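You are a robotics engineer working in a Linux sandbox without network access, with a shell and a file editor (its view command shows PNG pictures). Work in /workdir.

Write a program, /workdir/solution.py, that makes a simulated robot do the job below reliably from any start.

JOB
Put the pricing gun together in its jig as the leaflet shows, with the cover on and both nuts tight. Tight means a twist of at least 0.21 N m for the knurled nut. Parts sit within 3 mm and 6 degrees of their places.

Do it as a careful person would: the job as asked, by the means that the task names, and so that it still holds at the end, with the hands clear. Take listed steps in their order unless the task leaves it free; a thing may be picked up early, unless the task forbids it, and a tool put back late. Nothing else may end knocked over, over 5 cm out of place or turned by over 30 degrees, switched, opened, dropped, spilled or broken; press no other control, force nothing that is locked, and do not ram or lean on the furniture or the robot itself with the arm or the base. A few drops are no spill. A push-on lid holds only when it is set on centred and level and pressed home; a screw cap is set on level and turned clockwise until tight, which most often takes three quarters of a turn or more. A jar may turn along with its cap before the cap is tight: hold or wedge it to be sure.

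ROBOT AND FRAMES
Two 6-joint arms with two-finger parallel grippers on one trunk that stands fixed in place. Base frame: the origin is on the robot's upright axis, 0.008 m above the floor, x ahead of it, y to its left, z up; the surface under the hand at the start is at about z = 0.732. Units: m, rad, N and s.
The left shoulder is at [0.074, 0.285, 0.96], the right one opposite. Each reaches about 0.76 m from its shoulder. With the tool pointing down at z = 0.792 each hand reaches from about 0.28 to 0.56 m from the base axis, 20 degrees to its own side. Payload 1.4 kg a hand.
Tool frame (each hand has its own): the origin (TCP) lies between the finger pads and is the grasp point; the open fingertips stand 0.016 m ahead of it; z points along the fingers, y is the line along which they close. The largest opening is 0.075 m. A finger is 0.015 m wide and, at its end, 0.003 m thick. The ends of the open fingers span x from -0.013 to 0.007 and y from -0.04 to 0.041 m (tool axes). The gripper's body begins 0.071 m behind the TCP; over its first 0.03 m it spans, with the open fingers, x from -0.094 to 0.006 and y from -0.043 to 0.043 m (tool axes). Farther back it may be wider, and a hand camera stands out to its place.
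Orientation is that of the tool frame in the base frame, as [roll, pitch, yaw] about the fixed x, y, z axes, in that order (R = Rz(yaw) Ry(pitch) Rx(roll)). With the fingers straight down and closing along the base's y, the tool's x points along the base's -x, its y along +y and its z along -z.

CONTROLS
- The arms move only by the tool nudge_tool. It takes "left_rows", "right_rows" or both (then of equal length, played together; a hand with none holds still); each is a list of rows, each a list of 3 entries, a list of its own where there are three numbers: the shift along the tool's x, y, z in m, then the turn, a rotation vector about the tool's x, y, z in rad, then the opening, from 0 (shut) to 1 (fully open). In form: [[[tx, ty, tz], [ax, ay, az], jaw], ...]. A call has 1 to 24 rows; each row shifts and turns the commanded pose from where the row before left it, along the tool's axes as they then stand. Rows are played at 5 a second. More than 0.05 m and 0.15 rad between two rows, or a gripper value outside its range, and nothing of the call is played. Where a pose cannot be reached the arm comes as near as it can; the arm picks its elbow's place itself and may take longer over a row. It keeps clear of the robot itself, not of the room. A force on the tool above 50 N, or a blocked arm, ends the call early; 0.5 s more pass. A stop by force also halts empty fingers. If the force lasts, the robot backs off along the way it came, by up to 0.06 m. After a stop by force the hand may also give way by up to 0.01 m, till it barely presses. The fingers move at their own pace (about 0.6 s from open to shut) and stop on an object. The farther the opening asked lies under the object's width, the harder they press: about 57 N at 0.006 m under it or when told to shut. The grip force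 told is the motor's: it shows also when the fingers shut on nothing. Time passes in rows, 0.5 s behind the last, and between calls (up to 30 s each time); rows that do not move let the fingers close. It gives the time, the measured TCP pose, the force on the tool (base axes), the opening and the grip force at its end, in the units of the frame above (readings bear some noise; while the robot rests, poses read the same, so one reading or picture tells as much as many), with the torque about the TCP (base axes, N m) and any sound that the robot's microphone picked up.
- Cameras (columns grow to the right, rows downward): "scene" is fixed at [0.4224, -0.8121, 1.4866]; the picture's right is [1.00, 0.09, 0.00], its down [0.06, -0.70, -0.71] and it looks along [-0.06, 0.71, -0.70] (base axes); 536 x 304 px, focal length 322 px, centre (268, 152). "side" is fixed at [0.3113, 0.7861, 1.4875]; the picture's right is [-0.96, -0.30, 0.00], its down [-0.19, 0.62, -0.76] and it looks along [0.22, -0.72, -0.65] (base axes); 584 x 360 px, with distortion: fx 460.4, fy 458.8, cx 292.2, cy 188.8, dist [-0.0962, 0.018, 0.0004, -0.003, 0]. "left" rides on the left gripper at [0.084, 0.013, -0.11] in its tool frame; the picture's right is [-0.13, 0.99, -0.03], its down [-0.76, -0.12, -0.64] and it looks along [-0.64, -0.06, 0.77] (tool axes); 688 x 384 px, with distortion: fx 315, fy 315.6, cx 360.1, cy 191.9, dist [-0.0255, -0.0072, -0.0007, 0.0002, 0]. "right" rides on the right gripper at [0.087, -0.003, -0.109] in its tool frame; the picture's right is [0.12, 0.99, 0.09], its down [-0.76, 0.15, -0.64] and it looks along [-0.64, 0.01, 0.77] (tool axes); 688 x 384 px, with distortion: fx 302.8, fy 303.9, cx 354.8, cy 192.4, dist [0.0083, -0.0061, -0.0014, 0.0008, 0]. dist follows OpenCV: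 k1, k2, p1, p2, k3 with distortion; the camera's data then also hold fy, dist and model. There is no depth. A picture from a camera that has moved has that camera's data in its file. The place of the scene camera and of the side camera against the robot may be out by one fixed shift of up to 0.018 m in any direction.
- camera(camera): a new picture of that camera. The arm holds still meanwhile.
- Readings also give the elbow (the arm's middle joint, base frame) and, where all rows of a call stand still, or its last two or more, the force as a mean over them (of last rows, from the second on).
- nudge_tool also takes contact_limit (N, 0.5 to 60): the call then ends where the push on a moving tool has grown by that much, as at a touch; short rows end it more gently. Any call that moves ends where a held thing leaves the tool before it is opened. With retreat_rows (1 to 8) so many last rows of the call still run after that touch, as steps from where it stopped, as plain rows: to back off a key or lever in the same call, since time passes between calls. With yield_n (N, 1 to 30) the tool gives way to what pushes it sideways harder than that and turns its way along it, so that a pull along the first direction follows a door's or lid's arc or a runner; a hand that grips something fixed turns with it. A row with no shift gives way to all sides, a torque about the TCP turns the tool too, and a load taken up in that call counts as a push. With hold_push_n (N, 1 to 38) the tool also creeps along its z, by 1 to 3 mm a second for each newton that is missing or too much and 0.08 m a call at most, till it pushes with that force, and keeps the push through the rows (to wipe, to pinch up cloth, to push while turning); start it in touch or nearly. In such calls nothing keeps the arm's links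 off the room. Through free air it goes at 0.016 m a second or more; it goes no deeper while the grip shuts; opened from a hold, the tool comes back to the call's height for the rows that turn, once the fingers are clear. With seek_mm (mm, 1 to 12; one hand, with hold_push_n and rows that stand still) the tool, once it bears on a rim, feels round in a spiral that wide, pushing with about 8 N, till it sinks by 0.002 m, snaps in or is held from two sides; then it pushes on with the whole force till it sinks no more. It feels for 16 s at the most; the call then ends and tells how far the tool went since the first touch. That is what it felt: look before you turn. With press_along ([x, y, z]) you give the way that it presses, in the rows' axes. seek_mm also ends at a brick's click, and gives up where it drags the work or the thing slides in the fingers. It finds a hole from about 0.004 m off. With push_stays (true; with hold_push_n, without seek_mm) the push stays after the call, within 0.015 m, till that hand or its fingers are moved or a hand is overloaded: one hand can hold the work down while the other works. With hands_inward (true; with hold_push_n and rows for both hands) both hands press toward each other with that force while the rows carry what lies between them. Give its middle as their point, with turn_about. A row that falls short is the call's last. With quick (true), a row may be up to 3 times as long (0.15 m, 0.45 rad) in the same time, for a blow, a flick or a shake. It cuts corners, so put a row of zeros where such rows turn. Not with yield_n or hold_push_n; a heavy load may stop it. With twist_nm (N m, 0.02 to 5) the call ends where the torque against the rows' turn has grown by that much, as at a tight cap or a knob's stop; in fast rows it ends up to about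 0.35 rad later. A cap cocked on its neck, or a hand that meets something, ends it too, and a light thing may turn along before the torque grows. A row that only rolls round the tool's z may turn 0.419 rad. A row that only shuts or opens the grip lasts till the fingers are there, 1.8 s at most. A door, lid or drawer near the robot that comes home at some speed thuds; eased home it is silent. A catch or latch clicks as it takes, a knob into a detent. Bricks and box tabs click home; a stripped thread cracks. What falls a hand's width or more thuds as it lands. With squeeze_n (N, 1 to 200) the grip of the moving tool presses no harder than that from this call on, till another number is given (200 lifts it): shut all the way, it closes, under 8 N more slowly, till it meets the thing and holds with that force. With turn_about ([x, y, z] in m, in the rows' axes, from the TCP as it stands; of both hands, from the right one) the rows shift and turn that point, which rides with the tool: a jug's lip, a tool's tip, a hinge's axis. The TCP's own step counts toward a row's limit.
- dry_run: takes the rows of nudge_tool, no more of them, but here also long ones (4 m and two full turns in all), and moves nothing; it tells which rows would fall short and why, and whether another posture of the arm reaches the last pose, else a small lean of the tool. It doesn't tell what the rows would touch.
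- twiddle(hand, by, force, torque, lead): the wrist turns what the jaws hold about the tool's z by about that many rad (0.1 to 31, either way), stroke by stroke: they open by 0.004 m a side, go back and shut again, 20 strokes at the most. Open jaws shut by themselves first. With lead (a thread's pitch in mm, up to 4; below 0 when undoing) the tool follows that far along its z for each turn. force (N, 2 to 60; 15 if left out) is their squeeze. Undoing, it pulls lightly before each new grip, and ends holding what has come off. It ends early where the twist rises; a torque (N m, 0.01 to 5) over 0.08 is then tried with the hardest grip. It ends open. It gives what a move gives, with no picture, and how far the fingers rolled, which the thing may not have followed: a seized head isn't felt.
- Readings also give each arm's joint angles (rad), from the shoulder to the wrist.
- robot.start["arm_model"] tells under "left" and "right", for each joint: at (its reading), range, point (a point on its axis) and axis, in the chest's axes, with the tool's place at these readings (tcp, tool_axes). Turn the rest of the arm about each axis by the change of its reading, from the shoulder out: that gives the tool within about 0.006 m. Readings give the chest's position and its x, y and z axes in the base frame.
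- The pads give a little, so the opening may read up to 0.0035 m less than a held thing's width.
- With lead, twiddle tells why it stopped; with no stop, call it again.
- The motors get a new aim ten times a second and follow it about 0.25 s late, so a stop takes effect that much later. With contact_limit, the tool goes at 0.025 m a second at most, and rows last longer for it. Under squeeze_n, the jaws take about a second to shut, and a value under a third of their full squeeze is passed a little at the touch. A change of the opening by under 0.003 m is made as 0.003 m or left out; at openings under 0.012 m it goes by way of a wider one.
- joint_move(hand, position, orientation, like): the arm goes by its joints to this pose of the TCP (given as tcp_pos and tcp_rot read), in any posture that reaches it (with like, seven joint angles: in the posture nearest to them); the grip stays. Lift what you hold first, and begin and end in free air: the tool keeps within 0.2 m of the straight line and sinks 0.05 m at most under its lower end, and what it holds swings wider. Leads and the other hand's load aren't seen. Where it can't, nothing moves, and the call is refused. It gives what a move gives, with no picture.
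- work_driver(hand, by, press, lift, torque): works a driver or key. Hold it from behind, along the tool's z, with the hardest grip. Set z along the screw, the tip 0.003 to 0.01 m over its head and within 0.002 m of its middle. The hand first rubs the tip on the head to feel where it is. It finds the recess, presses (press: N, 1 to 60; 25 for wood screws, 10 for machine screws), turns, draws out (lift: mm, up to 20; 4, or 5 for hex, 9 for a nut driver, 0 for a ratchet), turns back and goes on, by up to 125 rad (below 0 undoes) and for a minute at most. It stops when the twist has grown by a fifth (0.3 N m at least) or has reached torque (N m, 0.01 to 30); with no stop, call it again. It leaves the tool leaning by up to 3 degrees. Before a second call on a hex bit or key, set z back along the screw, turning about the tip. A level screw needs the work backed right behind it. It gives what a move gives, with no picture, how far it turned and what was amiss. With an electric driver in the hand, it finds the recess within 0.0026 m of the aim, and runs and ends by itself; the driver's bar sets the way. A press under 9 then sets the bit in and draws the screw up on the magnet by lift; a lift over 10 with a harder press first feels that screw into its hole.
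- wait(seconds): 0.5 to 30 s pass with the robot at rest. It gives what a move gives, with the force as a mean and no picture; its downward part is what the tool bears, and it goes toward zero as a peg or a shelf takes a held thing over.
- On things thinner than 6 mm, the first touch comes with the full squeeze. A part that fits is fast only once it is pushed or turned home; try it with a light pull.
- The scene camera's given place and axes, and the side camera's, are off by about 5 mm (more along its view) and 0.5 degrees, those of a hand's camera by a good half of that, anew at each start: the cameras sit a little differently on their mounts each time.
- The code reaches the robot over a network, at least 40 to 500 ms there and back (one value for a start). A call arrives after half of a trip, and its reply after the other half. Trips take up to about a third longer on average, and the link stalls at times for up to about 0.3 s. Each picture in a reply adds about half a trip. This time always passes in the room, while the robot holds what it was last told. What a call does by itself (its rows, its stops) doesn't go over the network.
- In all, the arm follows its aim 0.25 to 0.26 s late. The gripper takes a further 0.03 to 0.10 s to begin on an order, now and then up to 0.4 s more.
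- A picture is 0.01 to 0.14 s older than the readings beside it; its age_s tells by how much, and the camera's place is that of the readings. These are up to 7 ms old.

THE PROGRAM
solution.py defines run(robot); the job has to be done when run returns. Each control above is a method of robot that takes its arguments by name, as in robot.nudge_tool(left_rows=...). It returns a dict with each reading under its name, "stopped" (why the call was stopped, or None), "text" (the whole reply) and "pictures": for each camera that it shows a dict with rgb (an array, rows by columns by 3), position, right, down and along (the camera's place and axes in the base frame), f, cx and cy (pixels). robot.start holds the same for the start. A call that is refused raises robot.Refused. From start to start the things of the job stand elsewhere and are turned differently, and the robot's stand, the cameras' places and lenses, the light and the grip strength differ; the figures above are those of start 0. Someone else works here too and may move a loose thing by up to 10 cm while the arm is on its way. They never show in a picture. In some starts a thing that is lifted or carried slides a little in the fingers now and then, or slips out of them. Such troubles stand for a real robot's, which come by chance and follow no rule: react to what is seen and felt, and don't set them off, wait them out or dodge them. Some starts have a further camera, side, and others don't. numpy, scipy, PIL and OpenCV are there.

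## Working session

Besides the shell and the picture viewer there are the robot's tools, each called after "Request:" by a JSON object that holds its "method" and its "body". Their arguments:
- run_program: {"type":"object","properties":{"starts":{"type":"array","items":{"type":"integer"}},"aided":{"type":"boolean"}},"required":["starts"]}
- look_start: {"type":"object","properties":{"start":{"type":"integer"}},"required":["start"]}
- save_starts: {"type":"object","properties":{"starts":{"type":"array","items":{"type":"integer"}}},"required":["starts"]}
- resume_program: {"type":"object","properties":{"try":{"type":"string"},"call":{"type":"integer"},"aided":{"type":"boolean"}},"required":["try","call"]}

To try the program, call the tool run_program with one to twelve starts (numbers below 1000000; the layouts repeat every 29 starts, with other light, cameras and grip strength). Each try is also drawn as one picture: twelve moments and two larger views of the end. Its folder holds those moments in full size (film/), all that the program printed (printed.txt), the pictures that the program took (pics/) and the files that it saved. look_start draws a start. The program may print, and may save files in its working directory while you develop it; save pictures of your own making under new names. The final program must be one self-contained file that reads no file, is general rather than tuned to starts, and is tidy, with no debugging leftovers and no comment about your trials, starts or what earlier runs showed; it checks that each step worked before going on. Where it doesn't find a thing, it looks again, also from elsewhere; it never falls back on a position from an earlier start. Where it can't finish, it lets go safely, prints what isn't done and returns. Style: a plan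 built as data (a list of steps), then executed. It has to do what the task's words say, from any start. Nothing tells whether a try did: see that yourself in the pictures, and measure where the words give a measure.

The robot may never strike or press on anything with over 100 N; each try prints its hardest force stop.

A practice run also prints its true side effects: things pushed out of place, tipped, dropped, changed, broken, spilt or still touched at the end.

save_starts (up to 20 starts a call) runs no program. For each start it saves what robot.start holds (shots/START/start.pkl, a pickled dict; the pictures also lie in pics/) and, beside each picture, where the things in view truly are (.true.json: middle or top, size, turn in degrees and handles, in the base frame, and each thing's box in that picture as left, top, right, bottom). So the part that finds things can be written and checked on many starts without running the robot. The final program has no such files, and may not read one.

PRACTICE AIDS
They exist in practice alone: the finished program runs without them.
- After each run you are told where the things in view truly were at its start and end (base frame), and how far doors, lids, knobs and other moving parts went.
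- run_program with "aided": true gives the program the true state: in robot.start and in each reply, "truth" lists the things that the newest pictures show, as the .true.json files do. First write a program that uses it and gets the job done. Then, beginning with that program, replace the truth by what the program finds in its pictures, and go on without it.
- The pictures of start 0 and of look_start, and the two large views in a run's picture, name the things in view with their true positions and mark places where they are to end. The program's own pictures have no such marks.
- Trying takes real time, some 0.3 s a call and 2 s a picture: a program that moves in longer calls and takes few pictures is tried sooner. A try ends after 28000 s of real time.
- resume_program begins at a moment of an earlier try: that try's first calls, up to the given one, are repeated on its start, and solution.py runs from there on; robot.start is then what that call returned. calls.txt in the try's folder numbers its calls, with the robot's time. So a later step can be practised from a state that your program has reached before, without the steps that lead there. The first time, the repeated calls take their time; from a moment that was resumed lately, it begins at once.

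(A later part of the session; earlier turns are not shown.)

```bash
cd /workdir && cat src/e_x_find.py src/f_plan.py
```

```text
# ---------------------------------------------------------------- finding parts

RECOGNISED, SUSPECTED = 0.5, 0.25


def top_view(picture, colour, grid):
    """For each cell of a level grid: if it shows, how much it looks like the colour and like red, and how light it is."""
    in_camera = apply(inverse(picture.frame), grid)
    pixels = picture.project(in_camera)
    steep = np.linalg.norm(in_camera, axis=2) < 2.6 * (picture.frame[2, 3] - grid[..., 2]) + 0.08
    shown = (picture.shows(pixels) & (in_camera[..., 2] > 0.05) & steep).astype(np.float32)
    patches, reds = (sample(likeness(picture, name), pixels) * shown for name in (colour, "red"))
    return np.array([shown, patches, reds, sample(picture.tones[0], pixels)])


def mean(image, mask):
    return cv2.filter2D(image, -1, np.float32(mask / mask.sum()), borderType=cv2.BORDER_CONSTANT)


def matches(view, kind, scale):
    """For each cell of a top view: how well the kind's colour and outline match there, and at what yaw."""
    shown, patches, reds, light = view
    half = int(1.1 * kind.extent * scale) + 5

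    def stencil(outline):
        mask = np.zeros((2 * half + 1,) * 2, np.float32)
        paint(mask, outline @ turn(UP * yaw)[:2, :2].T * scale + half)
        return mask

    best, best_yaw = np.zeros((2,) + shown.shape, np.float32)
    for yaw in np.arange(0, 360, 360 if kind.round else 12) * DEG:
        inner = stencil(kind.outline)
        outer = cv2.dilate(inner, np.ones((9, 9))) - cv2.dilate(inner, np.ones((3, 3)))
        hole = stencil(ring(*kind.marks[0]) * 0.7) * kind.round if kind.marks else 0
        face = mean(patches + 0.6 * (1 - shown) * kind.large, inner - hole)
        match = face - mean(patches + 0.4 * (1 - shown), outer)
        if kind.round:
            match = np.minimum(match, 0.5) * (0.5 + 4 * (mean(light, inner - hole) - mean(light, hole))).clip(0.2, 1.5)
        if kind is HEAD:
            match = 0.5 * match + 2 * face * (mean(reds, stencil(ring(*kind.marks[2]))) - 3 * mean(reds, outer))
        best_yaw[match > best] = yaw
        best = np.maximum(best, match)
    return best, best_yaw


def spots(pictures, kind, ground, size):
    """Rough poses of the kind on which the pictures agree, the likeliest first, as the two best pictures have them."""
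    cell = float(np.clip(kind.extent / 8, 1.5, 4.0)) * MM
    grid = level_grid(cell, ground + kind.height * size)
    views = np.array([top_view(picture, kind.colour, grid) for picture in pictures])
    shown = np.array([mean(view[0], disc(int(kind.extent * size / cell))) ** 4 for view in views])
    if kind.large:
        views = [views.sum(0) / np.maximum(views[:, 0].sum(0), 1)]
    match, yaw = map(np.array, zip(*(matches(view, kind, size / cell) for view in views)))
    nearness = np.float32([1 / np.linalg.norm(grid - picture.frame[:3, 3], axis=2) for picture in pictures])
    slack = int(0.009 / cell) + 1
    nearby = ndimage.maximum_filter(match, (1, 2 * slack + 1, 2 * slack + 1))
    weights = (shown + 0.3 * nearby) * nearness ** 2
    agreed = cv2.blur(np.sum(nearby * weights, 0) / (weights.sum(0) + 3), (slack, slack))
    merit = match * (shown + (0.001 if kind.large else 0.1)) * nearness ** 2
    agreed[agreed < 0.999 * ndimage.maximum_filter(agreed, 5)] = 0
    while agreed.max() > 0.03:
        row, column = np.unravel_index(agreed.argmax(), agreed.shape)
        around = cv2.circle(np.zeros(agreed.shape), (int(column), int(row)), 2 * slack, 1, -1)
        ranked = np.argsort(-(merit * around).max((1, 2)))[:2]
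        peaks = [np.unravel_index((merit[index] * around).argmax(), around.shape) for index in ranked]
        yield agreed[row, column], [(pose([*grid[peak][:2], ground], turn(UP * yaw[index % len(yaw)][peak])), pictures[index])
                                    for index, peak in zip(ranked, peaks)]
        agreed[around > 0] = 0
        cv2.circle(agreed, tuple(map(int, peaks[0][::-1])), slack + int(min(kind.extent + 6, 60) * size / cell), 0, -1)


def board_shift(world, picture):
    """The move in the table's plane that brings the board from where the picture shows its edges to where it is known."""
    doubt = spread(4 * MM, 4 * MM, 1e-4, 1e-4, 1e-4, 0.015)
    fit = locate(picture, BOARD_SHAPE, inverse(picture.frame) @ world.shell, doubt, world.size)
    return world.shell @ inverse(picture.frame @ fit.seen) if fit.support > 0.3 else np.eye(4)


def resemblance(picture, kind, fit, size):
    """From 0 to 1: the edges agree, enough of them show, and the top is even and of the right colour."""
    face = at_height(inset(kind.outline, min(kind.extent / 3.3, 5)), kind.height)
    pixels = picture.project(apply(fit.seen, face * size))
    pixels = pixels[picture.shows(pixels)]
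    if len(pixels) < 2:
        return 0.0
    colour, light = sample(likeness(picture, kind.colour), pixels).mean(), sample(picture.tones[0], pixels)
    score = fit.support * min(max(fit.visible / 0.7, fit.count / 100), 1) * min(0.7 + 2 * colour, 1)
    if kind.round:
        hole = picture.project(apply(fit.seen, at_height(ring(*kind.marks[0]) * 0.55, kind.height) * size))
        depth = light.mean() - np.percentile(sample(picture.tones[0], hole), 30)
        score *= np.clip(0.6 + 3 * depth, 0.5, 1) * np.clip(1.25 - 2.5 * light.std(), 0.6, 1)
    if kind is HEAD:
        dot = picture.project(apply(fit.seen, at_height(ring(*kind.marks[2][:2], 2.5), kind.height) * size))
        score *= min(0.5 + sample(likeness(picture, "red"), dot).mean(), 1)
    return score


def variants(kind, frame, size):
    """The pose, and those that are easily taken for it: the print head turned about its dot, the trigger moved lengthwise."""
    if kind is HEAD:
        dot = pose(np.r_[kind.marks[2][:2], 0] * size)
        return [frame @ dot @ pose(rotation=turn(UP * yaw * DEG)) @ inverse(dot) for yaw in range(0, 360, 30)]
    if kind is TRIGGER:
        return [stepped(frame, [x * size, 0, 0, 0, 0, yaw]) for x in (0, -14, 14, -28, 28, -42, 42) for yaw in (0, np.pi)]
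    return [frame]


def covers(world, kind, frame, point):
    x, y, _ = apply(inverse(frame), point) / world.size
    return cv2.pointPolygonTest(kind.outline.astype(np.float32), (x, y), True) > -3


class Inspection:
    """Fits a loose part in one picture. Each way in which it may lie gives a score and a pose."""

    def __init__(self, world, picture, thing):
        self.world, self.picture, self.kind = world, picture, thing.kind
        self.others, self.to_camera = world.blockers(picture, but=thing), inverse(picture.frame)
        self.to_board, self.top = board_shift(world, picture), UP * thing.kind.height * world.size

    def hull(self, frame):
        return apply(self.to_board @ frame, self.kind.hull * self.world.size)

    def rested(self, frame):
        """The pose moved along the line of sight till the part touches the board or the table."""
        sight = (frame - self.picture.frame)[:3, 3]
        shifts = np.arange(-0.03, 0.03, 0.0002)[:, None] * sight / -sight[2]
        hulls = self.hull(frame) + shifts[:, None]
        return shifted(frame, shifts[np.argmax((hulls[..., 2] - self.world.ground(hulls)).min(1) <= 0)])

    def fitted(self, frame, heading, *sigmas):
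        pivot = pose(apply(frame, self.top), turn(UP * heading))
        doubt = carried(spread(3 * MM, 3 * MM, *sigmas, 1e-3 if self.kind.round else 0.1), pivot, frame)
        fit = locate(self.picture, self.kind.shape, self.to_camera @ frame, doubt, self.world.size, self.others)
        return resemblance(self.picture, self.kind, fit, self.world.size), self.picture.frame @ fit.seen

    def flat(self, rough):
        """Standing on the board, on the table, or in or on the gun."""
        world, picture = self.world, self.picture
        for level in (0, -BOARD_THICKNESS, LID if world.closed else FLOOR):
            height = world.in_shell(0, 0, level)[2, 3] + self.top[2]
            frame = pose(picture.on_level(picture.pixels(apply(rough, self.top)), height)[0] - self.top, turn(UP * yaw_of(rough)))
            beyond = world.beyond_board(self.hull(frame))
            unlikely = 30 * max(-beyond.min() if level < 0 else beyond.mean(), 0)
            if unlikely < 0.18 and covers(world, SHELL, world.shell, frame[:3, 3]) == (level > 0):
                for variant in variants(self.kind, frame, world.size):
                    score, found = self.fitted(variant, 0, (0.7 if picture.anchored else 1.4) * MM, 0.006, 0.006)
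                    yield score - unlikely, found
                    if score > 0.85:
                        break

    def propped(self, flat, heading, share, known):
        """Leaning toward a heading, which is known or only tried."""
        steepest = min(BOARD_THICKNESS / self.kind.extent, 0.7)
        axes = turn(turn(UP * heading)[:, 1] * share * steepest) @ turn(UP * yaw_of(flat))
        guess = self.rested(pose(apply(flat, self.top) - axes @ self.top, axes))
        score, frame = self.fitted(guess, heading, 2 * MM, 0.02 if known else steepest / 4, steepest / 6)
        return (score - (0.05 if known else 0.15)) * (lean_of(frame) > steepest / 4), self.rested(frame)

    def anyhow(self, rough):
        """Lying across other things."""
        picture, kind, size = self.picture, self.kind, self.world.size
        doubt = spread(0.012, 0.012, 0.015, 0.15, 0.12, 0.12)
        start = fit_silhouette(picture, kind.shape, self.to_camera @ rough, doubt, size, likeness(picture, kind.colour))
        fit = locate(picture, kind.shape, start, doubt / 9, size)
        return resemblance(picture, kind, fit, size) - 0.13, picture.frame @ fit.seen

    def best(self, rough):
        world, kind = self.world, self.kind
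        fits = [(0, rough), *self.flat(rough)]
        score, flat = best_of(fits)
        flat = rough if kind.round else flat
        beyond = world.beyond_board(self.hull(flat))
        if score < 0.85 and kind.extent > 10 and beyond.min() < 0.008 and beyond.mean() > -0.012:
            fits += [self.propped(flat, world.outward(flat[:3, 3]), share, True) for share in (0.35, 0.6, 0.85)]
        if best_of(fits)[0] < 0.68 and kind.extent > 50:
            fits.append(self.anyhow(rough if kind.large else flat))
        elif best_of(fits)[0] < 0.55 and kind.extent > 10:
            fits += [self.propped(flat, heading, 0.8, False) for heading in np.arange(6) * np.pi / 3]
        return best_of(fits)


def find(world, pictures, thing):
    """Looks for a loose part in the pictures and notes its pose if it is there; gives the places where it may be."""
    kind, found = thing.kind, [(0, None)]

    def rivals(frame):
        return [other for other in world.known(but=thing) if covers(world, other.kind, other.frame, frame[:3, 3])
                and not (other.seat and max(kind.extent, other.kind.extent) > 50)]

    def free(frame, score):
        if covers(world, SHELL, world.shell, frame[:3, 3]) and (thing.last_place is None or score < 0.55):
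            return False
        return not any(other.seat or other.kind is kind or other.score > score for other in rivals(frame))

    for match, views in islice((spot for spot in spots(pictures, kind, world.shell[2, 3], world.size)
                                if free(spot[1][0][0], 0.72)), 5):
        bonus, score, frame = 0.6 * min(match, 0.3) - 0.18, -1, None
        if found[0][0] > 0.9 + bonus:
            break
        for rough, picture in views:
            if score < 0.7:
                score, frame = best_of([(score, frame), Inspection(world, picture, thing).best(rough)])
        score += bonus - 0.08 * sum(distance(frame, old) < 0.012 for old in thing.mistakes)
        if free(frame, score):
            found = sorted(found + [(score, frame)], key=lambda each: -each[0])
    if found[0][0] > RECOGNISED:
        for other in rivals(found[0][1]):
            other.frame = None
        thing.score, thing.frame = found[0]
    note("find", kind.name, [round(float(s), 2) for s, _ in found[:3]], None if found[0][1] is None else (found[0][1][:3, 3] * 1e3, round(yaw_of(found[0][1]) / DEG), round(lean_of(found[0][1]) / DEG)))  # DEV
    return [frame[:3, 3] for score, frame in found if score > SUSPECTED]


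def in_front(world, picture, part, seat):
    """Tells if a part would have to be sunk under its seat to be on its pin and look as it does."""
    sight, miss = (part - picture.frame)[:3, 3], (world.in_shell(*seat[:2], min(seat[2], LID)) - part)[:3, 3]
    return sight[2] * (miss[:2] @ sight[:2]) / (sight[:2] @ sight[:2] + 1e-3) < miss[2] - 0.003


def height_over(world, picture, thing, seat):
    """How high a part stands right over its seat; infinite if the picture does not show it there."""
    frame, slack = world.in_shell(*seat), 0.35 * MM if picture.anchored else 2 * MM
    doubt = spread(slack, slack, 4 * MM, *[min(0.01, 0.5 / thing.kind.extent)] * 3)
    fit = locate(picture, thing.kind.shape, inverse(picture.frame) @ frame, doubt, world.size, world.blockers(picture, thing))
    note("  over", thing.kind.name, fit.support, fit.count, step_between(frame, picture.frame @ fit.seen) / np.repeat([MM, DEG], 3), picture.anchored)  # DEV
    x, y, height = (picture.frame @ fit.seen - frame)[:3, 3]
    there = fit.support > 0.5 and fit.count > 20 and np.hypot(x, y) < 0.002 + 2 * slack
    return height if there and not in_front(world, picture, picture.frame @ fit.seen, seat) else np.inf


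def held_pose(world, picture):
    """The pose of the part in the hand that took the picture. If it has slid in the fingers, its hold is renewed."""
    arm = picture.arm
    guess, tool = inverse(arm.mount) @ arm.hold, picture.frame @ inverse(arm.mount)
    pinch = pose(apply(tool, PAD), pointing(heading_of(tool), 0.0))

    def fitted(*sigmas):
        return locate(picture, arm.held.kind.shape, guess, carried(spread(*sigmas), pinch, tool @ arm.hold), world.size)

    fit = fitted(2 * MM, 0.7 * MM, 0.8 * MM, 0.4 * DEG, DEG, DEG)
    note("  hold", fit.support, fit.visible, step_between(np.eye(4), arm.mount @ fit.seen @ inverse(arm.hold)) / np.repeat([MM, DEG], 3))  # DEV
    if fit.support < 0.75:
        slid = fitted(3.5 * MM, 0.7 * MM, 2 * MM, DEG, 3 * DEG, DEG)
        note("  slid?", slid.merit, fit.merit, slid.shift, step_between(np.eye(4), arm.mount @ slid.seen @ inverse(arm.hold)) / np.repeat([MM, DEG], 3))  # DEV
        if slid.merit > max(fit.merit + 0.2, 0.6) and slid.shift > 2:
            note("  SLID")  # DEV
            fit, arm.hold = slid, arm.mount @ slid.seen
    return picture.frame @ fit.seen


# ---------------------------------------------------------------- choosing grasps

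TILTS = np.arange(-10, 56, 5) * DEG
HEADINGS = np.arange(-180, 180, 10) * DEG
TRAVEL_HEIGHT = 0.085
PARKED = (0.27, 0.34, 0.1, 0.0)
PICK_GAP, RELEASE_GAP = 0.016, 0.008


def hand_points(width, gap):
    """Points all over the gripper and its camera, with the fingers on a part and opened by the gap."""
    cube = np.array([(x, y, z) for x in (-13, 13) for y in (-23, 23) for z in (-20, 5)]) * MM
    camera = apply(pose([0.083, 0, -0.109], turn([0, -0.7, 0])), cube)
    shares = np.linspace(0, 1, 7)[:, None, None]
    points = gripper_pieces(width)[:4]
    for piece in gripper_pieces(width + gap) + [camera]:
        first, second = np.triu_indices(len(piece), 1)
        points.append((piece[first] + shares * (piece[second] - piece[first])).reshape(-1, 3))
    return np.unique(np.vstack(points).round(4), axis=0).astype(np.float32)


def grip_poses(kind, size):
    """The tool's poses in the part's frame, by grip, tilt and heading; a round part has every heading."""
    poses = []
    for x, y, heading, _ in kind.grips:
        axes = pointing(HEADINGS if kind.round else np.array([heading * DEG]), TILTS[:, None])
        tools = np.zeros(axes.shape[:2] + (4, 4)) + np.eye(4)
        tools[..., :3, :3] = axes
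        tools[..., :2, 3] = np.array([x, y]) * size - (axes @ PAD)[..., :2]
        tools[..., 2, 3] = kind.spare * size - (axes[..., 2, :] @ gripper_pieces(0.0)[0].T).min(-1)
        poses.append(tools)
    return np.array(poses)


def strain(arm, tools, top):
    """A cost for each pose of the tool, the higher the nearer a joint comes to its end there or above it."""
    raised = tools.copy()
    raised[..., 2, 3] = top
    roll = arm.joints_for(tools)[..., 5]
    room = np.minimum(arm.leeway(tools), arm.leeway(raised, stretched=-0.2))
    body = tools[..., :2, 3] - 0.04 * tools[..., :2, 0]
    apart = np.hypot((body[..., 0] - 0.35).clip(0), (body[..., 1] * SIDES[arm.hand] + PARKED[1]).clip(0))
    return np.where((room > 0) & (apart > 0.16), 8 * np.exp(-np.abs(room) / 0.07) + 0.3 * roll ** 2, np.inf)


class Access:
    """How well each arm can hold a part at one place, by grip and tilt, each at its best heading."""

    def __init__(self, world, relief, kind, frame, seating=False):
        self.frame, self.tools = frame, frame @ grip_poses(kind, world.size)
        costs = np.array([strain(arm, self.tools, world.shell[2, 3] + TRAVEL_HEIGHT) for arm in world.rig.arms])
        for index, (*_, width) in enumerate(kind.grips):
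            reached = np.isfinite(costs[:, index]).any(0)
            tools = self.tools[index, reached].astype(np.float32)
            points = hand_points(width * world.size, RELEASE_GAP if seating else PICK_GAP)
            placed = points @ tools[:, :3, :3].transpose(0, 2, 1) + tools[:, None, :3, 3]
            costs[:, index, reached] += relief.crowding(placed, aloof=points[:, 2] < -0.005)
        easy_tilt = 0.6 if not seating else 0.18 if kind is NUT else 0.24
        self.each = costs + ((TILTS[:, None] - 0.05) / easy_tilt) ** 2
        self.headings, self.costs = self.each.argmin(-1), self.each.min(-1)

    def tool(self, arm, grip, tilt):
        return self.tools[grip, tilt, self.headings[arm, grip, tilt]]


class Transfer:
    """The best way to take a part at one place and put it down at another; shunned adds to the costs."""

    def __init__(self, world, kind, source, target, shunned=()):
        costs = source.costs + target.costs
        for arm, grip, tilt in shunned:
            costs[arm, grip, max(tilt - 1, 0):tilt + 2] += 2.5
        self.choice = np.unravel_index(costs.argmin(), costs.shape)
        self.cost, self.arm = costs[self.choice], world.rig.arms[self.choice[0]]
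        self.width = kind.grips[self.choice[1]][3] * world.size
        self.take, self.put = source.tool(*self.choice), target.tool(*self.choice)
        self.origin, self.stopover = source.frame, None


def free_places(world, relief, kind):
    """Poses on the board at which the part would lie clear of everything, the handiest first."""
    around = np.vstack([at_height(inset(kind.outline, -10), 1), kind.hull + UP, UP]) * world.size
    yaws = np.arange(0, 360, 360 if kind.round else 45 if kind is HEAD else 30) * DEG
    frames = [world.in_shell(x, y, 0, yaw) for x in range(-225, 226, 25) for y in range(-195, -20, 25) for yaw in yaws]
    points = np.array([apply(frame, around) for frame in frames])
    clear = (relief.crowding(points) < 0.3) & (world.beyond_board(points).max(1) < 0.003)
    return sorted((frame for frame, ok in zip(frames, clear) if ok),
                  key=lambda frame: np.hypot(frame[0, 3] - 0.33, frame[1, 3]))[:16 if kind.round else 40]


def plan_transfer(world, thing, seat, detour=5.0):
    """Straight to the seat, or first to a free place if that is easier by more than the detour costs."""
    kind, relief = thing.kind, Relief(world, but=thing)
    source, target = Access(world, relief, kind, thing.frame), Access(world, relief, kind, seat, seating=True)
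    best = Transfer(world, kind, source, target, thing.shunned)
    least = best.cost - detour + 30 * (lean_of(thing.frame) > 0.1)
    for frame in free_places(world, relief, kind) if least > source.costs.min() + target.costs.min() else ():
        between = Access(world, relief, kind, frame)
        first = Transfer(world, kind, source, between, thing.shunned)
        total = first.cost + Transfer(world, kind, between, target).cost
        if total < least:
            best, least, first.stopover = first, total, frame
    return best


def spare_place(world, arm):
    """A tool pose and a place at which the arm can put down what it holds: a free one, or else where it lay."""
    kind, transfer, relief = arm.held.kind, arm.transfer, Relief(world, but=arm.held)
    places = (Access(world, relief, kind, frame) for frame in free_places(world, relief, kind))
    options = [(-place.costs[transfer.choice], place.tool(*transfer.choice), place.frame) for place in places]
    return best_of(options + [(-8, transfer.take, transfer.origin)])[1:]


def longest_stroke(world, nut, seat):
    """The arm, its first tool pose and the angle of the widest clockwise turn that the nut can be given in one go."""
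    access, strokes = Access(world, Relief(world, but=nut), NUT, seat), []
    for index, tilt in np.ndindex(2, len(TILTS)):
        costs = access.each[index, 0, tilt]
        labels, count = ndimage.label(costs < max(5, access.each.min() + 3))
        for label in range(1, count + 1):
            run = np.flatnonzero(labels == label)
            merit = min(len(run), 20) - 2 * costs[run].mean()
            strokes.append((merit, world.rig.arms[index], access.tools[0, tilt, run[-1]], np.ptp(HEADINGS[run])))
    return best_of(strokes)[1:]
```

```bash
cd /workdir && sed -n 1,330p src/g_skills.py
```

```text
# ---------------------------------------------------------------- getting about and looking

OVERVIEWS = ((0.3, 0.13, -0.1, -0.3), (0.48, 0.14, -0.1, 0.18), (0.5, 0.3, 0.05, 0.15), (0.3, 0.33, 0.05, -0.3))
OVERVIEW_HEIGHT = 0.93
SHUT, NEARLY_SHUT = 0.0, 0.002


def overview(arm, x, y, heading, tilt):
    side = SIDES[arm.hand]
    return pose([x, side * y, OVERVIEW_HEIGHT], pointing(side * heading, tilt))


class Scout:
    """Moves the hands about above the work and finds things with their cameras."""

    def __init__(self, robot):
        self.rig = Rig(robot)
        self.world = World(self.rig)
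        self.sways = cycle((0.0, 0.35, -0.35))

    def viewpoint(self, arm, target, axes, height=TRAVEL_HEIGHT):
        """The tool pose with these axes whose camera has the target just above the fingertips."""
        eye, ray = axes @ arm.mount[:3, 3], axes @ [-np.sin(24 * DEG), 0, np.cos(24 * DEG)]
        return pose(target - eye + ray * (self.world.shell[2, 3] + height + eye[2] - target[2]) / ray[2], axes)

    def viewpoints(self, arm, target, views):
        """A tool pose within reach and clear of clutter for each (angle aside, least tilt, height) that has one."""
        straight = np.arctan2(*(target - ARM_BASES[arm.hand])[1::-1])
        clutter, points = self.world.clutter, hand_points(0, 0)
        for aside, least, height in views:
            for tilt in np.arange(least, 0.8, 0.05):
                tool = self.viewpoint(arm, target, pointing(straight + aside, tilt), height)
                if strain(arm, tool, tool[2, 3]) < 5 and clutter.ravel()[cells_of(apply(tool, points), clutter)].max() < 0.015:
                    yield tool
                    break

    def raised(self, tool):
        return shifted(tool, UP * max(self.world.shell[2, 3] + TRAVEL_HEIGHT - tool[2, 3], 0))

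    def way_to(self, arm, tool):
        """Straight up to the travel height, then across to the tool pose or to above it."""
        lifted = self.raised(arm.aim)
        return arm.line(arm.aim, lifted, 0.02) + arm.sweep(lifted, self.raised(tool))

    def go(self, arm, tool, *opening):
        if not any(self.rig.play({arm: self.way_to(arm, tool) + list(opening)}) for _ in range(3)):
            raise Trouble(f"the {arm.hand} arm does not get through")

    def park(self, arm):
        if distance(arm.aim, overview(arm, *PARKED)) > 0.02:
            self.go(arm, overview(arm, *PARKED))

    def travel(self, arm, tool, *opening):
        self.park(self.rig.other(arm))
        self.go(arm, tool, *opening)

    def close_looks(self, target, asides=(0.0, 0.7, -0.7), arm=None):
        """Pictures of a place from several sides, each taken only when it is asked for."""
        arm = arm or self.rig.arms[int(target[1] < 0)]
        for tool in self.viewpoints(arm, target, [(aside, -0.1, 0.1) for aside in asides]):
            self.travel(arm, tool, NEARLY_SHUT)
            yield self.world.look(arm)

    def survey(self):
        """Pictures of the whole table, each time from a little elsewhere."""
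        pictures, sway, arms = [], next(self.sways), self.rig.arms
        for arm in arms:
            if arm.aim[2, 3] < OVERVIEW_HEIGHT - 0.03:
                self.park(arm)
        for x, y, heading, tilt in OVERVIEWS:
            self.rig.play({arm: [NEARLY_SHUT] + arm.sweep(arm.aim, overview(arm, x, y, heading + sway, tilt)) for arm in arms})
            pictures += [self.world.shoot(arm) for arm in arms]
        return pictures

    def find_shell(self, pictures):
        world, fits = self.world, []
        doubt = spread(0.012, 0.012, 0.012, 0.04, 0.04, 0.12)
        level = world.shell[2, 3] + world.closed * COVER_HEIGHT * world.size
        for _, ((frame, _), *_) in islice(spots(pictures, SHELL, level, world.size), 5):
            hull = apply(frame, SHELL.hull * world.size)
            for picture in sorted(pictures, key=lambda each: each.shows(each.pixels(hull)).sum())[-4:]:
                guess = inverse(picture.frame) @ shifted(frame, UP * (world.shell[2, 3] - level))
                start = fit_silhouette(picture, world.landmark, guess, doubt, world.size, likeness(picture, "blue"))
                fits.append((locate(picture, world.landmark, start, doubt / 6, world.size), picture))
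        fits = [(fit, picture) for fit, picture in fits if fit.support > 0.5]
        if not fits:
            raise Trouble("the gun's shell is not to be seen")
        fit, picture = max(fits, key=lambda each: each[0].support * min(each[0].visible, 0.6))
        frame = picture.frame @ fit.seen
        world.shell = pose(frame[:3, 3], turn(UP * yaw_of(frame)))
        world.sightings = [(picture.arm, picture.joints, fit, world.size)]
        world.calibrate()

    def get_bearings(self):
        """Finds the shell, calibrates both arms on it, and notes where the parts lie."""
        world, pictures = self.world, self.survey()
        self.find_shell(pictures)
        for picture in pictures:
            world.anchor(picture)
        for arm in self.rig.arms:
            views = ((0.0, 0.0, 0.12), (0.7, 0.1, 0.09), (-0.7, 0.35, 0.09))
            for tool in self.viewpoints(arm, world.in_shell(-20, 0, WALL)[:3, 3], views):
                self.travel(arm, tool)
                world.look(arm)
        for thing in world.things:
            thing.frame = None
        self.take_stock(pictures)

    def take_stock(self, pictures):
        """Looks for the parts whose places are not known; gives for each the places where it may be."""
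        for picture in pictures:
            self.world.place(picture)
        suspects = {thing: find(self.world, pictures, thing) for thing in self.world.missing()}
        self.world.map_clutter(pictures)
        return suspects

    def search(self, thing):
        """Looks for a part from above, then closely wherever it may be, then closely all over the table."""
        world, pictures = self.world, self.survey()
        for picture in pictures:
            world.anchor(picture)
        likely = self.take_stock(pictures)[thing][:3] + [thing.last_place] * (thing.last_place is not None)
        places = [(place[:2], (0.0, 0.7)) for place in likely]
        places += [((x, y), (0.0,)) for y in (-0.38, -0.12, 0.12, 0.38) for x in (0.32, 0.48, 0.64)]
        looks = (picture for place, asides in places for picture in self.close_looks(np.r_[place, world.shell[2, 3]], asides))
        while thing.frame is None:
            picture = next(looks, None)
            if picture is None:
                raise Trouble(f"the {thing.kind.name} is nowhere to be seen")
            find(world, [picture], thing)

    def find_all(self):
        for _ in self.world.things:
            for thing in self.world.missing()[:1]:
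                self.search(thing)
        if self.world.missing():
            raise Trouble("the parts cannot be told apart")


# ---------------------------------------------------------------- turning a nut

TIGHT, SLIPPING, RISING = 0.4, 0.27, 0.1
FREE_RUN = 2 * np.pi * (THREAD_START - LID - 0.5) / PITCH


class Strokes:
    """Turns a nut on its stud by hand: grip, turn clockwise, open, swing back."""

    def __init__(self, scout, nut, seat):
        self.scout, self.rig, self.world, self.nut, self.seat = scout, scout.rig, scout.world, nut, seat
        self.centre = self.world.in_shell(*seat)
        self.arm, first, self.span = longest_stroke(self.world, nut, self.centre)
        note("strokes", self.arm.hand, self.span / DEG, np.arcsin(-first[2, 0]) / DEG)  # DEV
        self.grip = inverse(self.centre) @ shifted(first, UP * 2.5 * MM)
        self.width = NUT.grips[0][3] * self.world.size
        self.angle, self.sag, self.torques, self.twists = 0.0, 0.0, [0.08] * 3, [RISING]

    def approach(self):
        self.scout.travel(self.arm, self.tool_at(0), self.width + PICK_GAP)
        self.rig.nudge(self.arm, shifted(self.tool_at(0), UP * 0.023))
        self.aim_anew(1.0)
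        if not self.rig.settle(self.arm, self.tool_at(0), 0.002):
            raise Trouble("the fingers do not get round the nut")

    def aim_anew(self, share):
        picture = self.world.look(self.arm)
        if not picture.anchored:
            raise Trouble("the gun is not where it was")
        self.centre[:3, 3] += share * (picture.to_arm @ self.world.in_shell(*self.seat) - self.centre)[:3, 3]
        note(" aim", (self.centre - self.world.in_shell(*self.seat))[:3, 3] * 1e3, picture.anchored)  # DEV

    def tool_at(self, angle):
        return self.centre @ pose(rotation=turn(-UP * angle)) @ self.grip

    def swing(self, end, pace, *opening):
        angles = np.linspace(self.angle, end, int(abs(end - self.angle) / pace) + 2)[1:]
        way = self.arm.eased([self.arm.joints_for(shifted(self.tool_at(angle), UP * self.sag)) for angle in angles])
        done = self.rig.play({self.arm: list(opening) + way}, quick=True)
        middle = self.span / 2
        self.angle = end if done else middle + wrap(heading_of(self.tool_at(middle)) - heading_of(self.arm.tool))
        note(" swing", end, done, "open", (self.arm.opening - self.width) * 1e3, self.arm.force, step_between(self.tool_at(self.angle), self.arm.tool) / np.repeat([MM, DEG], 3))  # DEV
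        return done

    def swing_back(self):
        start = self.tool_at(0)
        if not self.swing(0.0, 0.42, self.width + PICK_GAP) or distance(start, self.arm.tool) > 0.007:
            raise Trouble("the hand is held up beside the nut")
        self.sag = np.clip(self.sag + 0.4 * (start - self.arm.tool)[2, 3], -0.002, 0.004)
        self.rig.settle(self.arm, start, 0.0035)

    def twist(self):
        """The torque with which the nut resists, beyond what the joints' friction takes in every turn."""
        self.torques.append(self.arm.torque[2] + cross2((self.arm.tool - self.centre)[:3, 3], self.arm.force))
        note("  twist", self.torques[-1], np.median(self.torques))  # DEV
        return self.torques[-1] - np.clip(np.median(self.torques), 0.05, 0.13)

    @property
    def tight(self):
        """The twist is well above what is asked, or has stayed above it while the pads slipped round the nut."""
        return np.mean(self.twists[-2:]) > TIGHT or sum(self.twists[-25:]) > 25 * SLIPPING

    def spin(self):
        """A quick stroke with a light grip, which slips when the nut comes down on the cover; tells if it ran free."""
        self.twists = [RISING]
        turned = self.swing(self.span, 0.25, self.width - 0.0025)
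        return turned and self.twist() < RISING + 0.06 and self.arm.opening > self.width - 0.0024

    def pull(self):
        """A stroke in short turns with the full grip, which ends early if the nut is tight; tells if it ran free."""
        self.rig.play({self.arm: [SHUT]})
        while self.angle < self.span - 0.1 and not self.tight:
            step = 0.4 if max(self.twists[-2:]) < RISING else 0.15
            if not self.swing(min(self.angle + step, self.span), 0.21) or abs(self.arm.opening - self.width) > 0.004:
                raise Trouble("the fingers lost the nut")
            self.twists.append(self.twist())
        return np.mean(self.twists[-3:]) < RISING

    def tighten(self):
        free = True
        for count in range(int(2.5 * FREE_RUN / self.span)):
            spinning = free and self.nut.turned + self.span < FREE_RUN
            free = self.spin() if spinning else self.pull()
            self.nut.turned += self.angle
            if self.tight:
                note("TIGHT", np.array(self.twists[-8:]), self.nut.turned)  # DEV
                return
            self.swing_back()
            if not (free and spinning) or count % 4 == 0:
                self.aim_anew(0.6)
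        raise Trouble("the nut does not get tight")


# ---------------------------------------------------------------- fitting parts

SEATED, ENTERED, HOVER = 0.0025, 0.0033, 0.005
PROBES = at_height(np.vstack([np.zeros((3, 2)), ring(0, 0, 1.5 * MM, 5)[[0, 2, 4, 1, 3]]]), 0)


class Fitter(Scout):
    """Takes the parts and puts them where they belong."""

    def next_part(self, kind, seat):
        """The part of this kind that is on the seat already, or else a loose one."""
        things = [thing for thing in self.world.things if thing.kind is kind and (not thing.seat or thing.seat[:2] == seat[:2])]
        return min(things, key=lambda thing: (not thing.seat, thing.frame is None))

    def sight(self, picture, thing, enough):
        """Looks for a loose part where it was, then all over the picture."""
        score, frame = Inspection(self.world, picture, thing).best(thing.frame)
        note(" sight", thing.kind.name, score, step_between(thing.frame, frame) / np.repeat([MM, DEG], 3), picture.anchored)  # DEV
        if score > enough:
            thing.score, thing.frame = score, frame
            return
        thing.mistakes.append(thing.frame)
        thing.lose(thing.frame)
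        find(self.world, [picture], thing)
        raise Trouble(f"the {thing.kind.name} is not where it was")

    def pick(self, thing, transfer):
        arm, world, kind = transfer.arm, self.world, thing.kind
        grip = inverse(thing.frame) @ transfer.take
        self.travel(arm, self.viewpoint(arm, apply(transfer.take, PAD), transfer.take[:3, :3]), transfer.width + PICK_GAP)
        for lift, enough in (((kind.height - kind.spare + 10) * world.size, 0.4), (0.0, 0.27)):
            picture = world.look(arm)
            self.sight(picture, thing, enough)
            change = step_between(transfer.take, thing.frame @ grip)
            if np.linalg.norm(change[:3]) > 0.012 or np.linalg.norm(change[3:]) > 0.17:
                raise Trouble(f"the {kind.name} lies otherwise than it seemed")
            goal = shifted(picture.to_arm @ thing.frame @ grip, UP * lift)
            self.rig.nudge(arm, goal)
        if self.rig.settle(arm, goal, 0.002):
            note(" at grip", (arm.tool - goal)[:3, 3] * 1e3, arm.force)  # DEV
            self.rig.play({arm: [transfer.width - 0.002, SHUT]})
        note(" shut", arm.opening * 1e3, transfer.width * 1e3)  # DEV
        if not -0.004 < arm.opening - transfer.width < 0.0025:
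            thing.shunned.append(transfer.choice)
            thing.mistakes.append(thing.frame)
            self.release(arm, transfer.width + PICK_GAP)
            raise Trouble(f"the fingers did not close on the {kind.name}")
        arm.held, arm.transfer, transfer.origin = thing, transfer, thing.frame
        arm.hold = inverse(arm.tool) @ picture.to_arm @ thing.frame
        arm.hold[1, 3] = inverse(grip)[1, 3]
        picture = world.look(arm)
        tool = picture.frame @ inverse(arm.mount)
        standing = tool @ arm.hold
        standing[2, 3] = transfer.origin[2, 3]
        arm.hold = inverse(tool) @ standing
        arm.hold = inverse(tool) @ held_pose(world, picture)

    def release(self, arm, opening):
        arm.held = None
        for _ in range(2):
            if self.rig.play({arm: [opening, None] + arm.line(arm.aim, self.raised(arm.aim), 0.015)}):
                break

    def watch(self, arm, watcher):
        """A new picture from the watcher's camera, and the pose of the arm's part in it."""
        picture = self.world.look(watcher)
        if watcher is arm:
            return picture, held_pose(self.world, picture)
        guess = inverse(picture.frame) @ arm.tool @ arm.hold
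        fit = locate(picture, arm.held.kind.shape, guess, spread(*[3 * MM] * 3, *[DEG] * 3), self.world.size)
        note("  watch", fit.support, fit.visible, step_between(guess, fit.seen) / np.repeat([MM, DEG], 3), picture.anchored)  # DEV
        return (picture, picture.frame @ fit.seen) if fit.support > 0.5 else self.watch(arm, arm)

    @staticmethod
    def aligned(arm, part, place):
        """The tool pose that brings the held part from where it is to the place."""
        axes = turn(UP * yaw_of(part)) if arm.held.kind.round else place[:3, :3]
        return pose(place[:3, 3], axes) @ inverse(part) @ arm.tool

    def land(self, arm, watcher, place, beyond):
        """Steers the held part to just over a place, then lowers it by so much more than it takes."""
        over = inverse(self.world.shell) @ shifted(place, UP * HOVER)
        for count in range(4):
            picture, part = self.watch(arm, watcher)
            goal = self.aligned(arm, part, self.world.shell @ over)
            miss = (goal - arm.tool)[:3, 3]
            note(" hover", miss * 1e3, step_between(arm.tool, goal)[3:] / DEG, picture.anchored)  # DEV
            near = np.linalg.norm(miss[:2]) < 0.005 and -0.008 < miss[2] < 0.003
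            if near or (count == 3 and np.linalg.norm(miss) < 0.02):
                break
            if count == 3 or arm.leeway(goal, stretched=-0.2) < -0.05 or not self.rig.nudge(arm, goal):
                raise Trouble(f"the {arm.held.kind.name} cannot be brought to its place in this grip")
        self.rig.nudge(arm, goal, shifted(goal, -UP * (HOVER + beyond)), pace=0.005)

    def set_down(self, arm, tool, place):
        thing = arm.held
```

```bash
cd /workdir && sed -n 331,500p src/g_skills.py; cat src/h_main.py exp/dev.py exp/st.py exp/sg.py ed.py sm.sh
```

```text
        self.travel(arm, tool)
        self.land(arm, arm, place, 0.003)
        self.release(arm, arm.transfer.width + PICK_GAP)
        thing.score, thing.frame = 1.0, place

    def fetch(self, thing, seat, only_stopover=False):
        """Takes the part in a grip that suits its seat, by way of a handier place if need be."""
        for _ in range(3):
            self.find_all()
            transfer = plan_transfer(self.world, thing, self.world.in_shell(*seat))
            note("plan", thing.kind.name, transfer.arm.hand, np.arcsin(-transfer.take[2, 0]) / DEG, transfer.cost, transfer.stopover is not None)  # DEV
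            if not np.isfinite(transfer.cost):
                break
            if transfer.stopover is not None or not only_stopover:
                self.pick(thing, transfer)
            if transfer.stopover is None:
                return transfer
            self.set_down(transfer.arm, transfer.put, transfer.stopover)
        thing.mistakes.append(thing.frame)
        thing.lose(thing.frame)
        raise Trouble(f"there is no way to take the {thing.kind.name}")

    def post_watcher(self, watcher):
        """Brings the free hand's camera beside the gun's end."""
        target = self.world.in_shell(-200 if watcher.hand == "left" else 235, -10, WALL)[:3, 3]
        tools = (self.viewpoint(watcher, target, pointing(0.0, tilt), 0.11) for tilt in np.arange(0, 0.8, 0.05))
        self.go(watcher, max(tools, key=lambda tool: min(watcher.leeway(tool), 0.05)))

    def push(self, arm, shift, radius=0.0):
        """Aims the tool so far beyond where it is held up, and works it round in a circle."""
        centre = pose(arm.tool[:3, 3] + shift, arm.aim[:3, :3])
        circle = [*ring(0, 0, radius, 8), (radius, 0), (0, 0)] if radius else []
        self.rig.play({arm: arm.line(arm.aim, centre, 0.005) + [arm.joints_for(shifted(centre, [x, y, 0])) for x, y in circle]})

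    def work_in(self, arm, watcher, seat, entry):
        """Works a landed part down its pins. If it does not get home, gives the ways from it to their tips as seen."""
        world, thing, misses = self.world, arm.held, []
        for count in range(4):
            picture, part = self.watch(arm, watcher)
            miss = (world.in_shell(*seat[:2], entry) - part)[:3, 3]
            height, depth, centred = part[2, 3] - world.in_shell(*seat)[2, 3], miss[2], np.linalg.norm(miss[:2]) < 0.005
            note(" TRY" if count == 0 else " PUSH", thing.kind.name, "miss", miss * 1e3, "lag", (arm.tool - arm.aim)[:3, 3] * 1e3, arm.force)  # DEV
            if centred and height < SEATED and in_front(world, picture, part, seat):
                raise Trouble(f"the {thing.kind.name} went down beside its pin")
            if centred and depth > ENTERED and height < 2.5 * SEATED and (count or thing.kind is not NUT):
                if min(height_over(world, picture, thing, seat), height + MM) < (0.0015 if thing.kind is NUT else SEATED):
                    return []
            misses.append(miss)
            if count == 3 or not centred or (count and depth < 0.0012):
                return misses
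            sliding = count == 0 and depth > 0.005 and thing.kind is not NUT
            down = min(height, depth + 0.008) + 0.008 + 0.005 * count
            self.push(arm, miss * ([0, 0, 0] if sliding else [2, 2, 0]) - UP * down, 0.0 if sliding else 0.006)

    def insert(self, arm, watcher, seat, entry):
        """Feels the held part onto its pins, whose tips it meets at the entry height, and presses it home."""
        world, kind, aside = self.world, arm.held.kind, np.zeros(3)
        for probe in PROBES:
            self.land(arm, watcher, shifted(world.in_shell(*seat[:2], entry, *seat[3:]), aside + probe), 0.01)
            misses = self.work_in(arm, watcher, seat, entry)
            if not misses:
                return
            miss = misses[-1]
            aside[:2] = (aside + 0.5 * (misses[0] + probe))[:2].clip(-0.003, 0.003)
            may_have_caught = kind is NUT and np.linalg.norm(miss[:2]) < 0.005 and miss[2] > 0.0012
            lift = 0.007 if may_have_caught else 0.007 + miss[2]
            self.rig.play({arm: arm.eased(arm.line(arm.tool, shifted(arm.tool, UP * lift), 0.008))})
            if may_have_caught and self.watch(arm, watcher)[1][2, 3] < world.in_shell(*seat[:2], entry)[2, 3] - 0.0015:
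                note(" CAUGHT")  # DEV
                return self.push(arm, -UP * 0.01)
            if len(misses) == 4 and miss[2] > 0.006:
                break
        raise Trouble(f"the {kind.name} does not go on")

    def confirm(self, thing, pictures):
        """Makes sure that a part that was let go is on its seat."""
        for picture in pictures:
            if height_over(self.world, picture, thing, thing.seat) < SEATED:
                return
        if self.world.misses < 2:
            thing.lose(self.world.in_shell(*thing.seat))
        raise Trouble(f"the {thing.kind.name} is not on its seat")

    def looks_from(self, arm, seat):
        yield self.world.look(arm)
        yield from self.close_looks(self.world.in_shell(*seat)[:3, 3])

    def lay_ready(self, kind, seats):
        """Moves those parts to a handier place that would be hard to get at later."""
        for thing, seat in zip([thing for thing in self.world.things if thing.kind is kind], seats):
            self.fetch(thing, seat, only_stopover=True)

    def fit(self, kind, seat, entry):
        thing = self.next_part(kind, seat)
        if thing.seat:
            return self.confirm(thing, self.close_looks(self.world.in_shell(*seat)[:3, 3]))
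        transfer = self.fetch(thing, seat)
        arm = watcher = transfer.arm
        self.travel(arm, transfer.put)
        if kind is COVER:
            watcher = self.rig.other(arm)
            self.watch(arm, arm)
            self.post_watcher(watcher)
        self.insert(arm, watcher, seat, entry)
        thing.seat = seat
        self.release(arm, transfer.width + (PICK_GAP if kind in (NUT, COVER) else RELEASE_GAP))
        self.confirm(thing, self.looks_from(watcher, seat))

    def screw_on(self, stud):
        world, seat = self.world, (*stud, LID)
        self.fit(NUT, (*stud, THREAD_START), STUD_TOP)
        nut = self.next_part(NUT, seat)
        strokes = Strokes(self, nut, seat)
        try:
            strokes.approach()
            strokes.tighten()
        finally:
            self.release(strokes.arm, strokes.width + PICK_GAP)
        if not any(height_over(world, picture, nut, seat) < SEATED for picture in self.looks_from(strokes.arm, seat)):
            raise Trouble("the nut is not down on the cover")
        nut.seat = seat

    def free_hands(self):
        """Puts down whatever is still held."""
        for arm in self.rig.arms:
            if arm.held:
                arm.held.shunned.append(arm.transfer.choice)
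                self.set_down(arm, *spare_place(self.world, arm))

    def stand_clear(self):
        for arm in self.rig.arms:
            self.park(arm)


# ---------------------------------------------------------------- the job

PLAN = [
    ("find the jig and the parts", Fitter.get_bearings, ()),
    ("lay the nuts ready", Fitter.lay_ready, (NUT, [(*stud, THREAD_START) for stud in STUDS])),
    ("fit the print head", Fitter.fit, (HEAD, (-91.93, 1.06, FLOOR, 0.0), PIN_TOP)),
    ("fit the ink roller", Fitter.fit, (INK, (*PINS["ink"], FLOOR), PIN_TOP)),
    ("fit the feed wheel", Fitter.fit, (FEED, (*PINS["feed"], FLOOR), PIN_TOP)),
    ("fit the label roll", Fitter.fit, (ROLL, (*HUB, FLOOR), PIN_TOP)),
    ("fit the guide roller", Fitter.fit, (GUIDE, (*PINS["guide"], FLOOR), PIN_TOP)),
    ("fit the trigger", Fitter.fit, (TRIGGER, (30.95, -24.15, FLOOR, -1.1 * DEG), PIN_TOP)),
    ("put the cover on", Fitter.fit, (COVER, (0.0, 0.0, WALL, 0.0), 24.0)),
    ("screw on the nut at the head", Fitter.screw_on, (STUDS[0],)),
    ("screw on the nut at the handle", Fitter.screw_on, (STUDS[1],)),
    ("take the hands clear", Fitter.stand_clear, ()),
]
ATTEMPTS = 10


def carry_out(fitter, skill, arguments):
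    """Repeats a step till its own checks pass; the bearings are taken anew if the gun has moved or it keeps failing."""
    for attempt in range(ATTEMPTS):
        try:
            fitter.free_hands()
            if attempt == 5 or fitter.world.misses > 1:
                fitter.get_bearings()
            skill(fitter, *arguments)
            return True
        except (Trouble, fitter.rig.robot.Refused) as trouble:
            print(f"  {trouble}")
            note("TROUBLE", trouble)  # DEV
    return False


def run(robot):
    fitter = Fitter(robot)
    for index, (goal, skill, arguments) in enumerate(PLAN):
        print(goal)
        note("STEP", goal, _spy.now()); checkpoint(fitter)  # DEV
        if not carry_out(fitter, skill, arguments):
            carry_out(fitter, Fitter.stand_clear, ())
            print("Not done:", "; ".join(step[0] for step in PLAN[index:-1]) or goal)
            return
    print("The pricing gun is together, with both nuts tight.")


import pickle as _pk, time as _tm
class _Spy:
    def __init__(s,r): s._r=r;s.start=r.start;s.Refused=r.Refused;s.log=[('start',{},s._strip(r.start))]
    def _strip(s,o): return dict(o,pictures={c:{k:v for k,v in p.items() if k!='rgb'} for c,p in o.get('pictures',{}).items()})
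    def now(s): return [e[2]['time'] for e in s.log if 'time' in e[2]][-1]
    def __getattr__(s,n):
        def call(**k):
            t=_tm.time();o=getattr(s._r,n)(**k);s.log.append((n,k,dict(s._strip(o),real=_tm.time()-t)))
            extra=[l for l in o['text'].split('\n') if n!='camera' and not l.startswith(('time','left_','right_','chest','left joints','right joints'))]
            if extra: note('  !!',extra)
            return o
        return call
_spy=None
def checkpoint(w):
    W=w.world;A=w.rig.arms
    S=dict(arms=[{k:v for k,v in a.__dict__.items() if k not in('held','transfer')} for a in A],size=W.size,shell=W.shell,doubt=W.doubt,clutter=W.clutter.astype(np.float16),
      sight=[(A.index(a),j,f.__dict__,s) for a,j,f,s in W.sightings],things=[{k:v for k,v in t.__dict__.items() if k!='kind'} for t in W.things])
    import zlib;open('state%d.pkl'%(len(_spy.log)-1),'wb').write(zlib.compress(_pk.dumps(S)))
def restore(robot,S):
    import zlib;S=_pk.loads(zlib.decompress(S))
    def make(c,d): o=c.__new__(c);o.__dict__.update(d);return o
    rig=make(Rig,dict(robot=robot,arms=[make(Arm,dict(d,held=None,transfer=None)) for d in S['arms']]))
    W=make(World,dict(rig=rig,size=S['size'],shell=S['shell'],doubt=S['doubt'],clutter=S['clutter'].astype(np.float32),board_colours={},misses=0))
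    W.things=[make(Thing,dict(Thing(k).__dict__,**d)) for k,d in zip((COVER,TRIGGER,ROLL,HEAD,FEED,INK,GUIDE,NUT,NUT),S['things'])]
    W.sightings=[(rig.arms[a],j,make(Fit,f),s) for a,j,f,s in S['sight']]
    return make(Fitter,dict(rig=rig,world=W,sways=cycle((0.0,0.35,-0.35))))
def note(*a):
    with np.printoptions(precision=2,suppress=True,linewidth=200): print(len(_spy.log)-1 if _spy else '',*[round(float(x),2) if isinstance(x,(float,np.floating)) else x for x in a],file=open('dbg.txt','a'))
_run=run
def run(robot):
    global _spy
    _spy=_Spy(robot);t=_tm.time()
    try: _run(_spy)
    finally: _pk.dump(_spy.log,open('log.pkl','wb'));note('real s',_tm.time()-t,'cpu',_tm.process_time())
"""helpers: world state at a checkpoint of a run, then pictures"""
import sys,glob,re; sys.path.insert(0,'/workdir')
import lib
from lib import *
from exp.ev import shot
lib.note=lambda *a:None
_s=open('/workdir/exp/dev.py').read();_ns=lib.__dict__;exec('import pickle as _pk\n'+_s[_s.index('def restore'):_s.index('def note')],_ns)
def state(run,k):
    r=Replay(run);ks=sorted(int(re.findall(r'state(\d+)',f)[0]) for f in glob.glob(f'runs/{run}/state*.pkl'));k0=max(x for x in ks if x<=k)
    f=_ns['restore'](r,open(f'runs/{run}/state{k0}.pkl','rb').read())
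    for a in f.rig.arms: a.bracket=Arm(a.hand,r.start).bracket
    return r,f,f.world,k0
def cams(r,a,b): return [k for k in range(a,min(b+1,len(r.L))) if r.L[k][0]=='camera']
"""sg.py RUN...: error of each close sight in height/lean against truth; in_front on every TRY/PUSH"""
import sys,re,glob;sys.path.insert(0,'.')
from exp.st import *
n=0;rnd=np.random.default_rng(0)
for run in sys.argv[1:]:
    for line in open(f'runs/{run}/dbg.txt'):
        m=re.match(r'(\d+)  sight ([a-z ]+) ([\d.]+)',line)
        if not m or float(m[3])<.3: continue
        k=int(m[1]);r,f,W,_=state(run,k);kind=[t.kind for t in W.things if t.kind.name==m[2]][0]
        c=[t for t in r.L[k][2]['truth'] if KINDS.get(t['name']) is kind]
        if not c: continue
        p=shot(r,f,k);W.anchor(p);G=[(g,t) for kk,g,t in true_things(W,[t for t in all_truth(r.L[:k+1]) if 'shell' in t['name']]+c)]
        g,t=min(G,key=lambda x:np.linalg.norm(p.pixels(x[0][:3,3])-[350,130]))
        th=min([x for x in W.things if x.kind is kind],key=lambda x:1 if x.frame is None else distance(x.frame,g))
        s,fr=inspect(W,p,th,shifted(g,rnd.normal(size=3)*[.001,.001,0]));n+=1
        dz=(apply(fr,UP*kind.height*W.size/2)-apply(g,UP*kind.height*W.size/2))[2]*1e3
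        if abs(dz)>3.5 or abs(lean_of(fr)/DEG-t['tilt'])>3: print(run,k,kind.name,'%.2f/%s dz %.1f lean %.0f/%d'%(s,m[3],dz,lean_of(fr)/DEG,t['tilt']),p.anchored,flush=True)
print(n)
A,B,C,D,W,X,F,G,H=['src/%s.py'%n for n in 'a_math b_arm c_vision d_parts e_world e_x_find f_plan g_skills h_main'.split()]
def sub(f,a,b,n=1):
    s=open(f).read();assert s.count(a)>=1,(f,a);assert n==0 or s.count(a)==n,(f,a,s.count(a));open(f,'w').write(s.replace(a,b))
def between(f,a,b,new):
    s=open(f).read();i=s.index(a);j=s.index(b,i+1) if b else len(s);open(f,'w').write(s[:i]+new+s[j:])
#!/bin/sh
# sm.sh RUN: short digest
for d in runs/$1_*; do echo "== $d $(grep -c TRY $d/dbg.txt) tries"; grep -E "TROUBLE|SLID|CAUGHT|TIGHT|real s|strokes|!!" $d/dbg.txt | sed -E 's/TIGHT \[.*(( +[-0-9.]+){3}) *\]/TIGHT\1/; s/ +/ /g' | cut -c1-110 | tr '\n' '|'; echo; done
```

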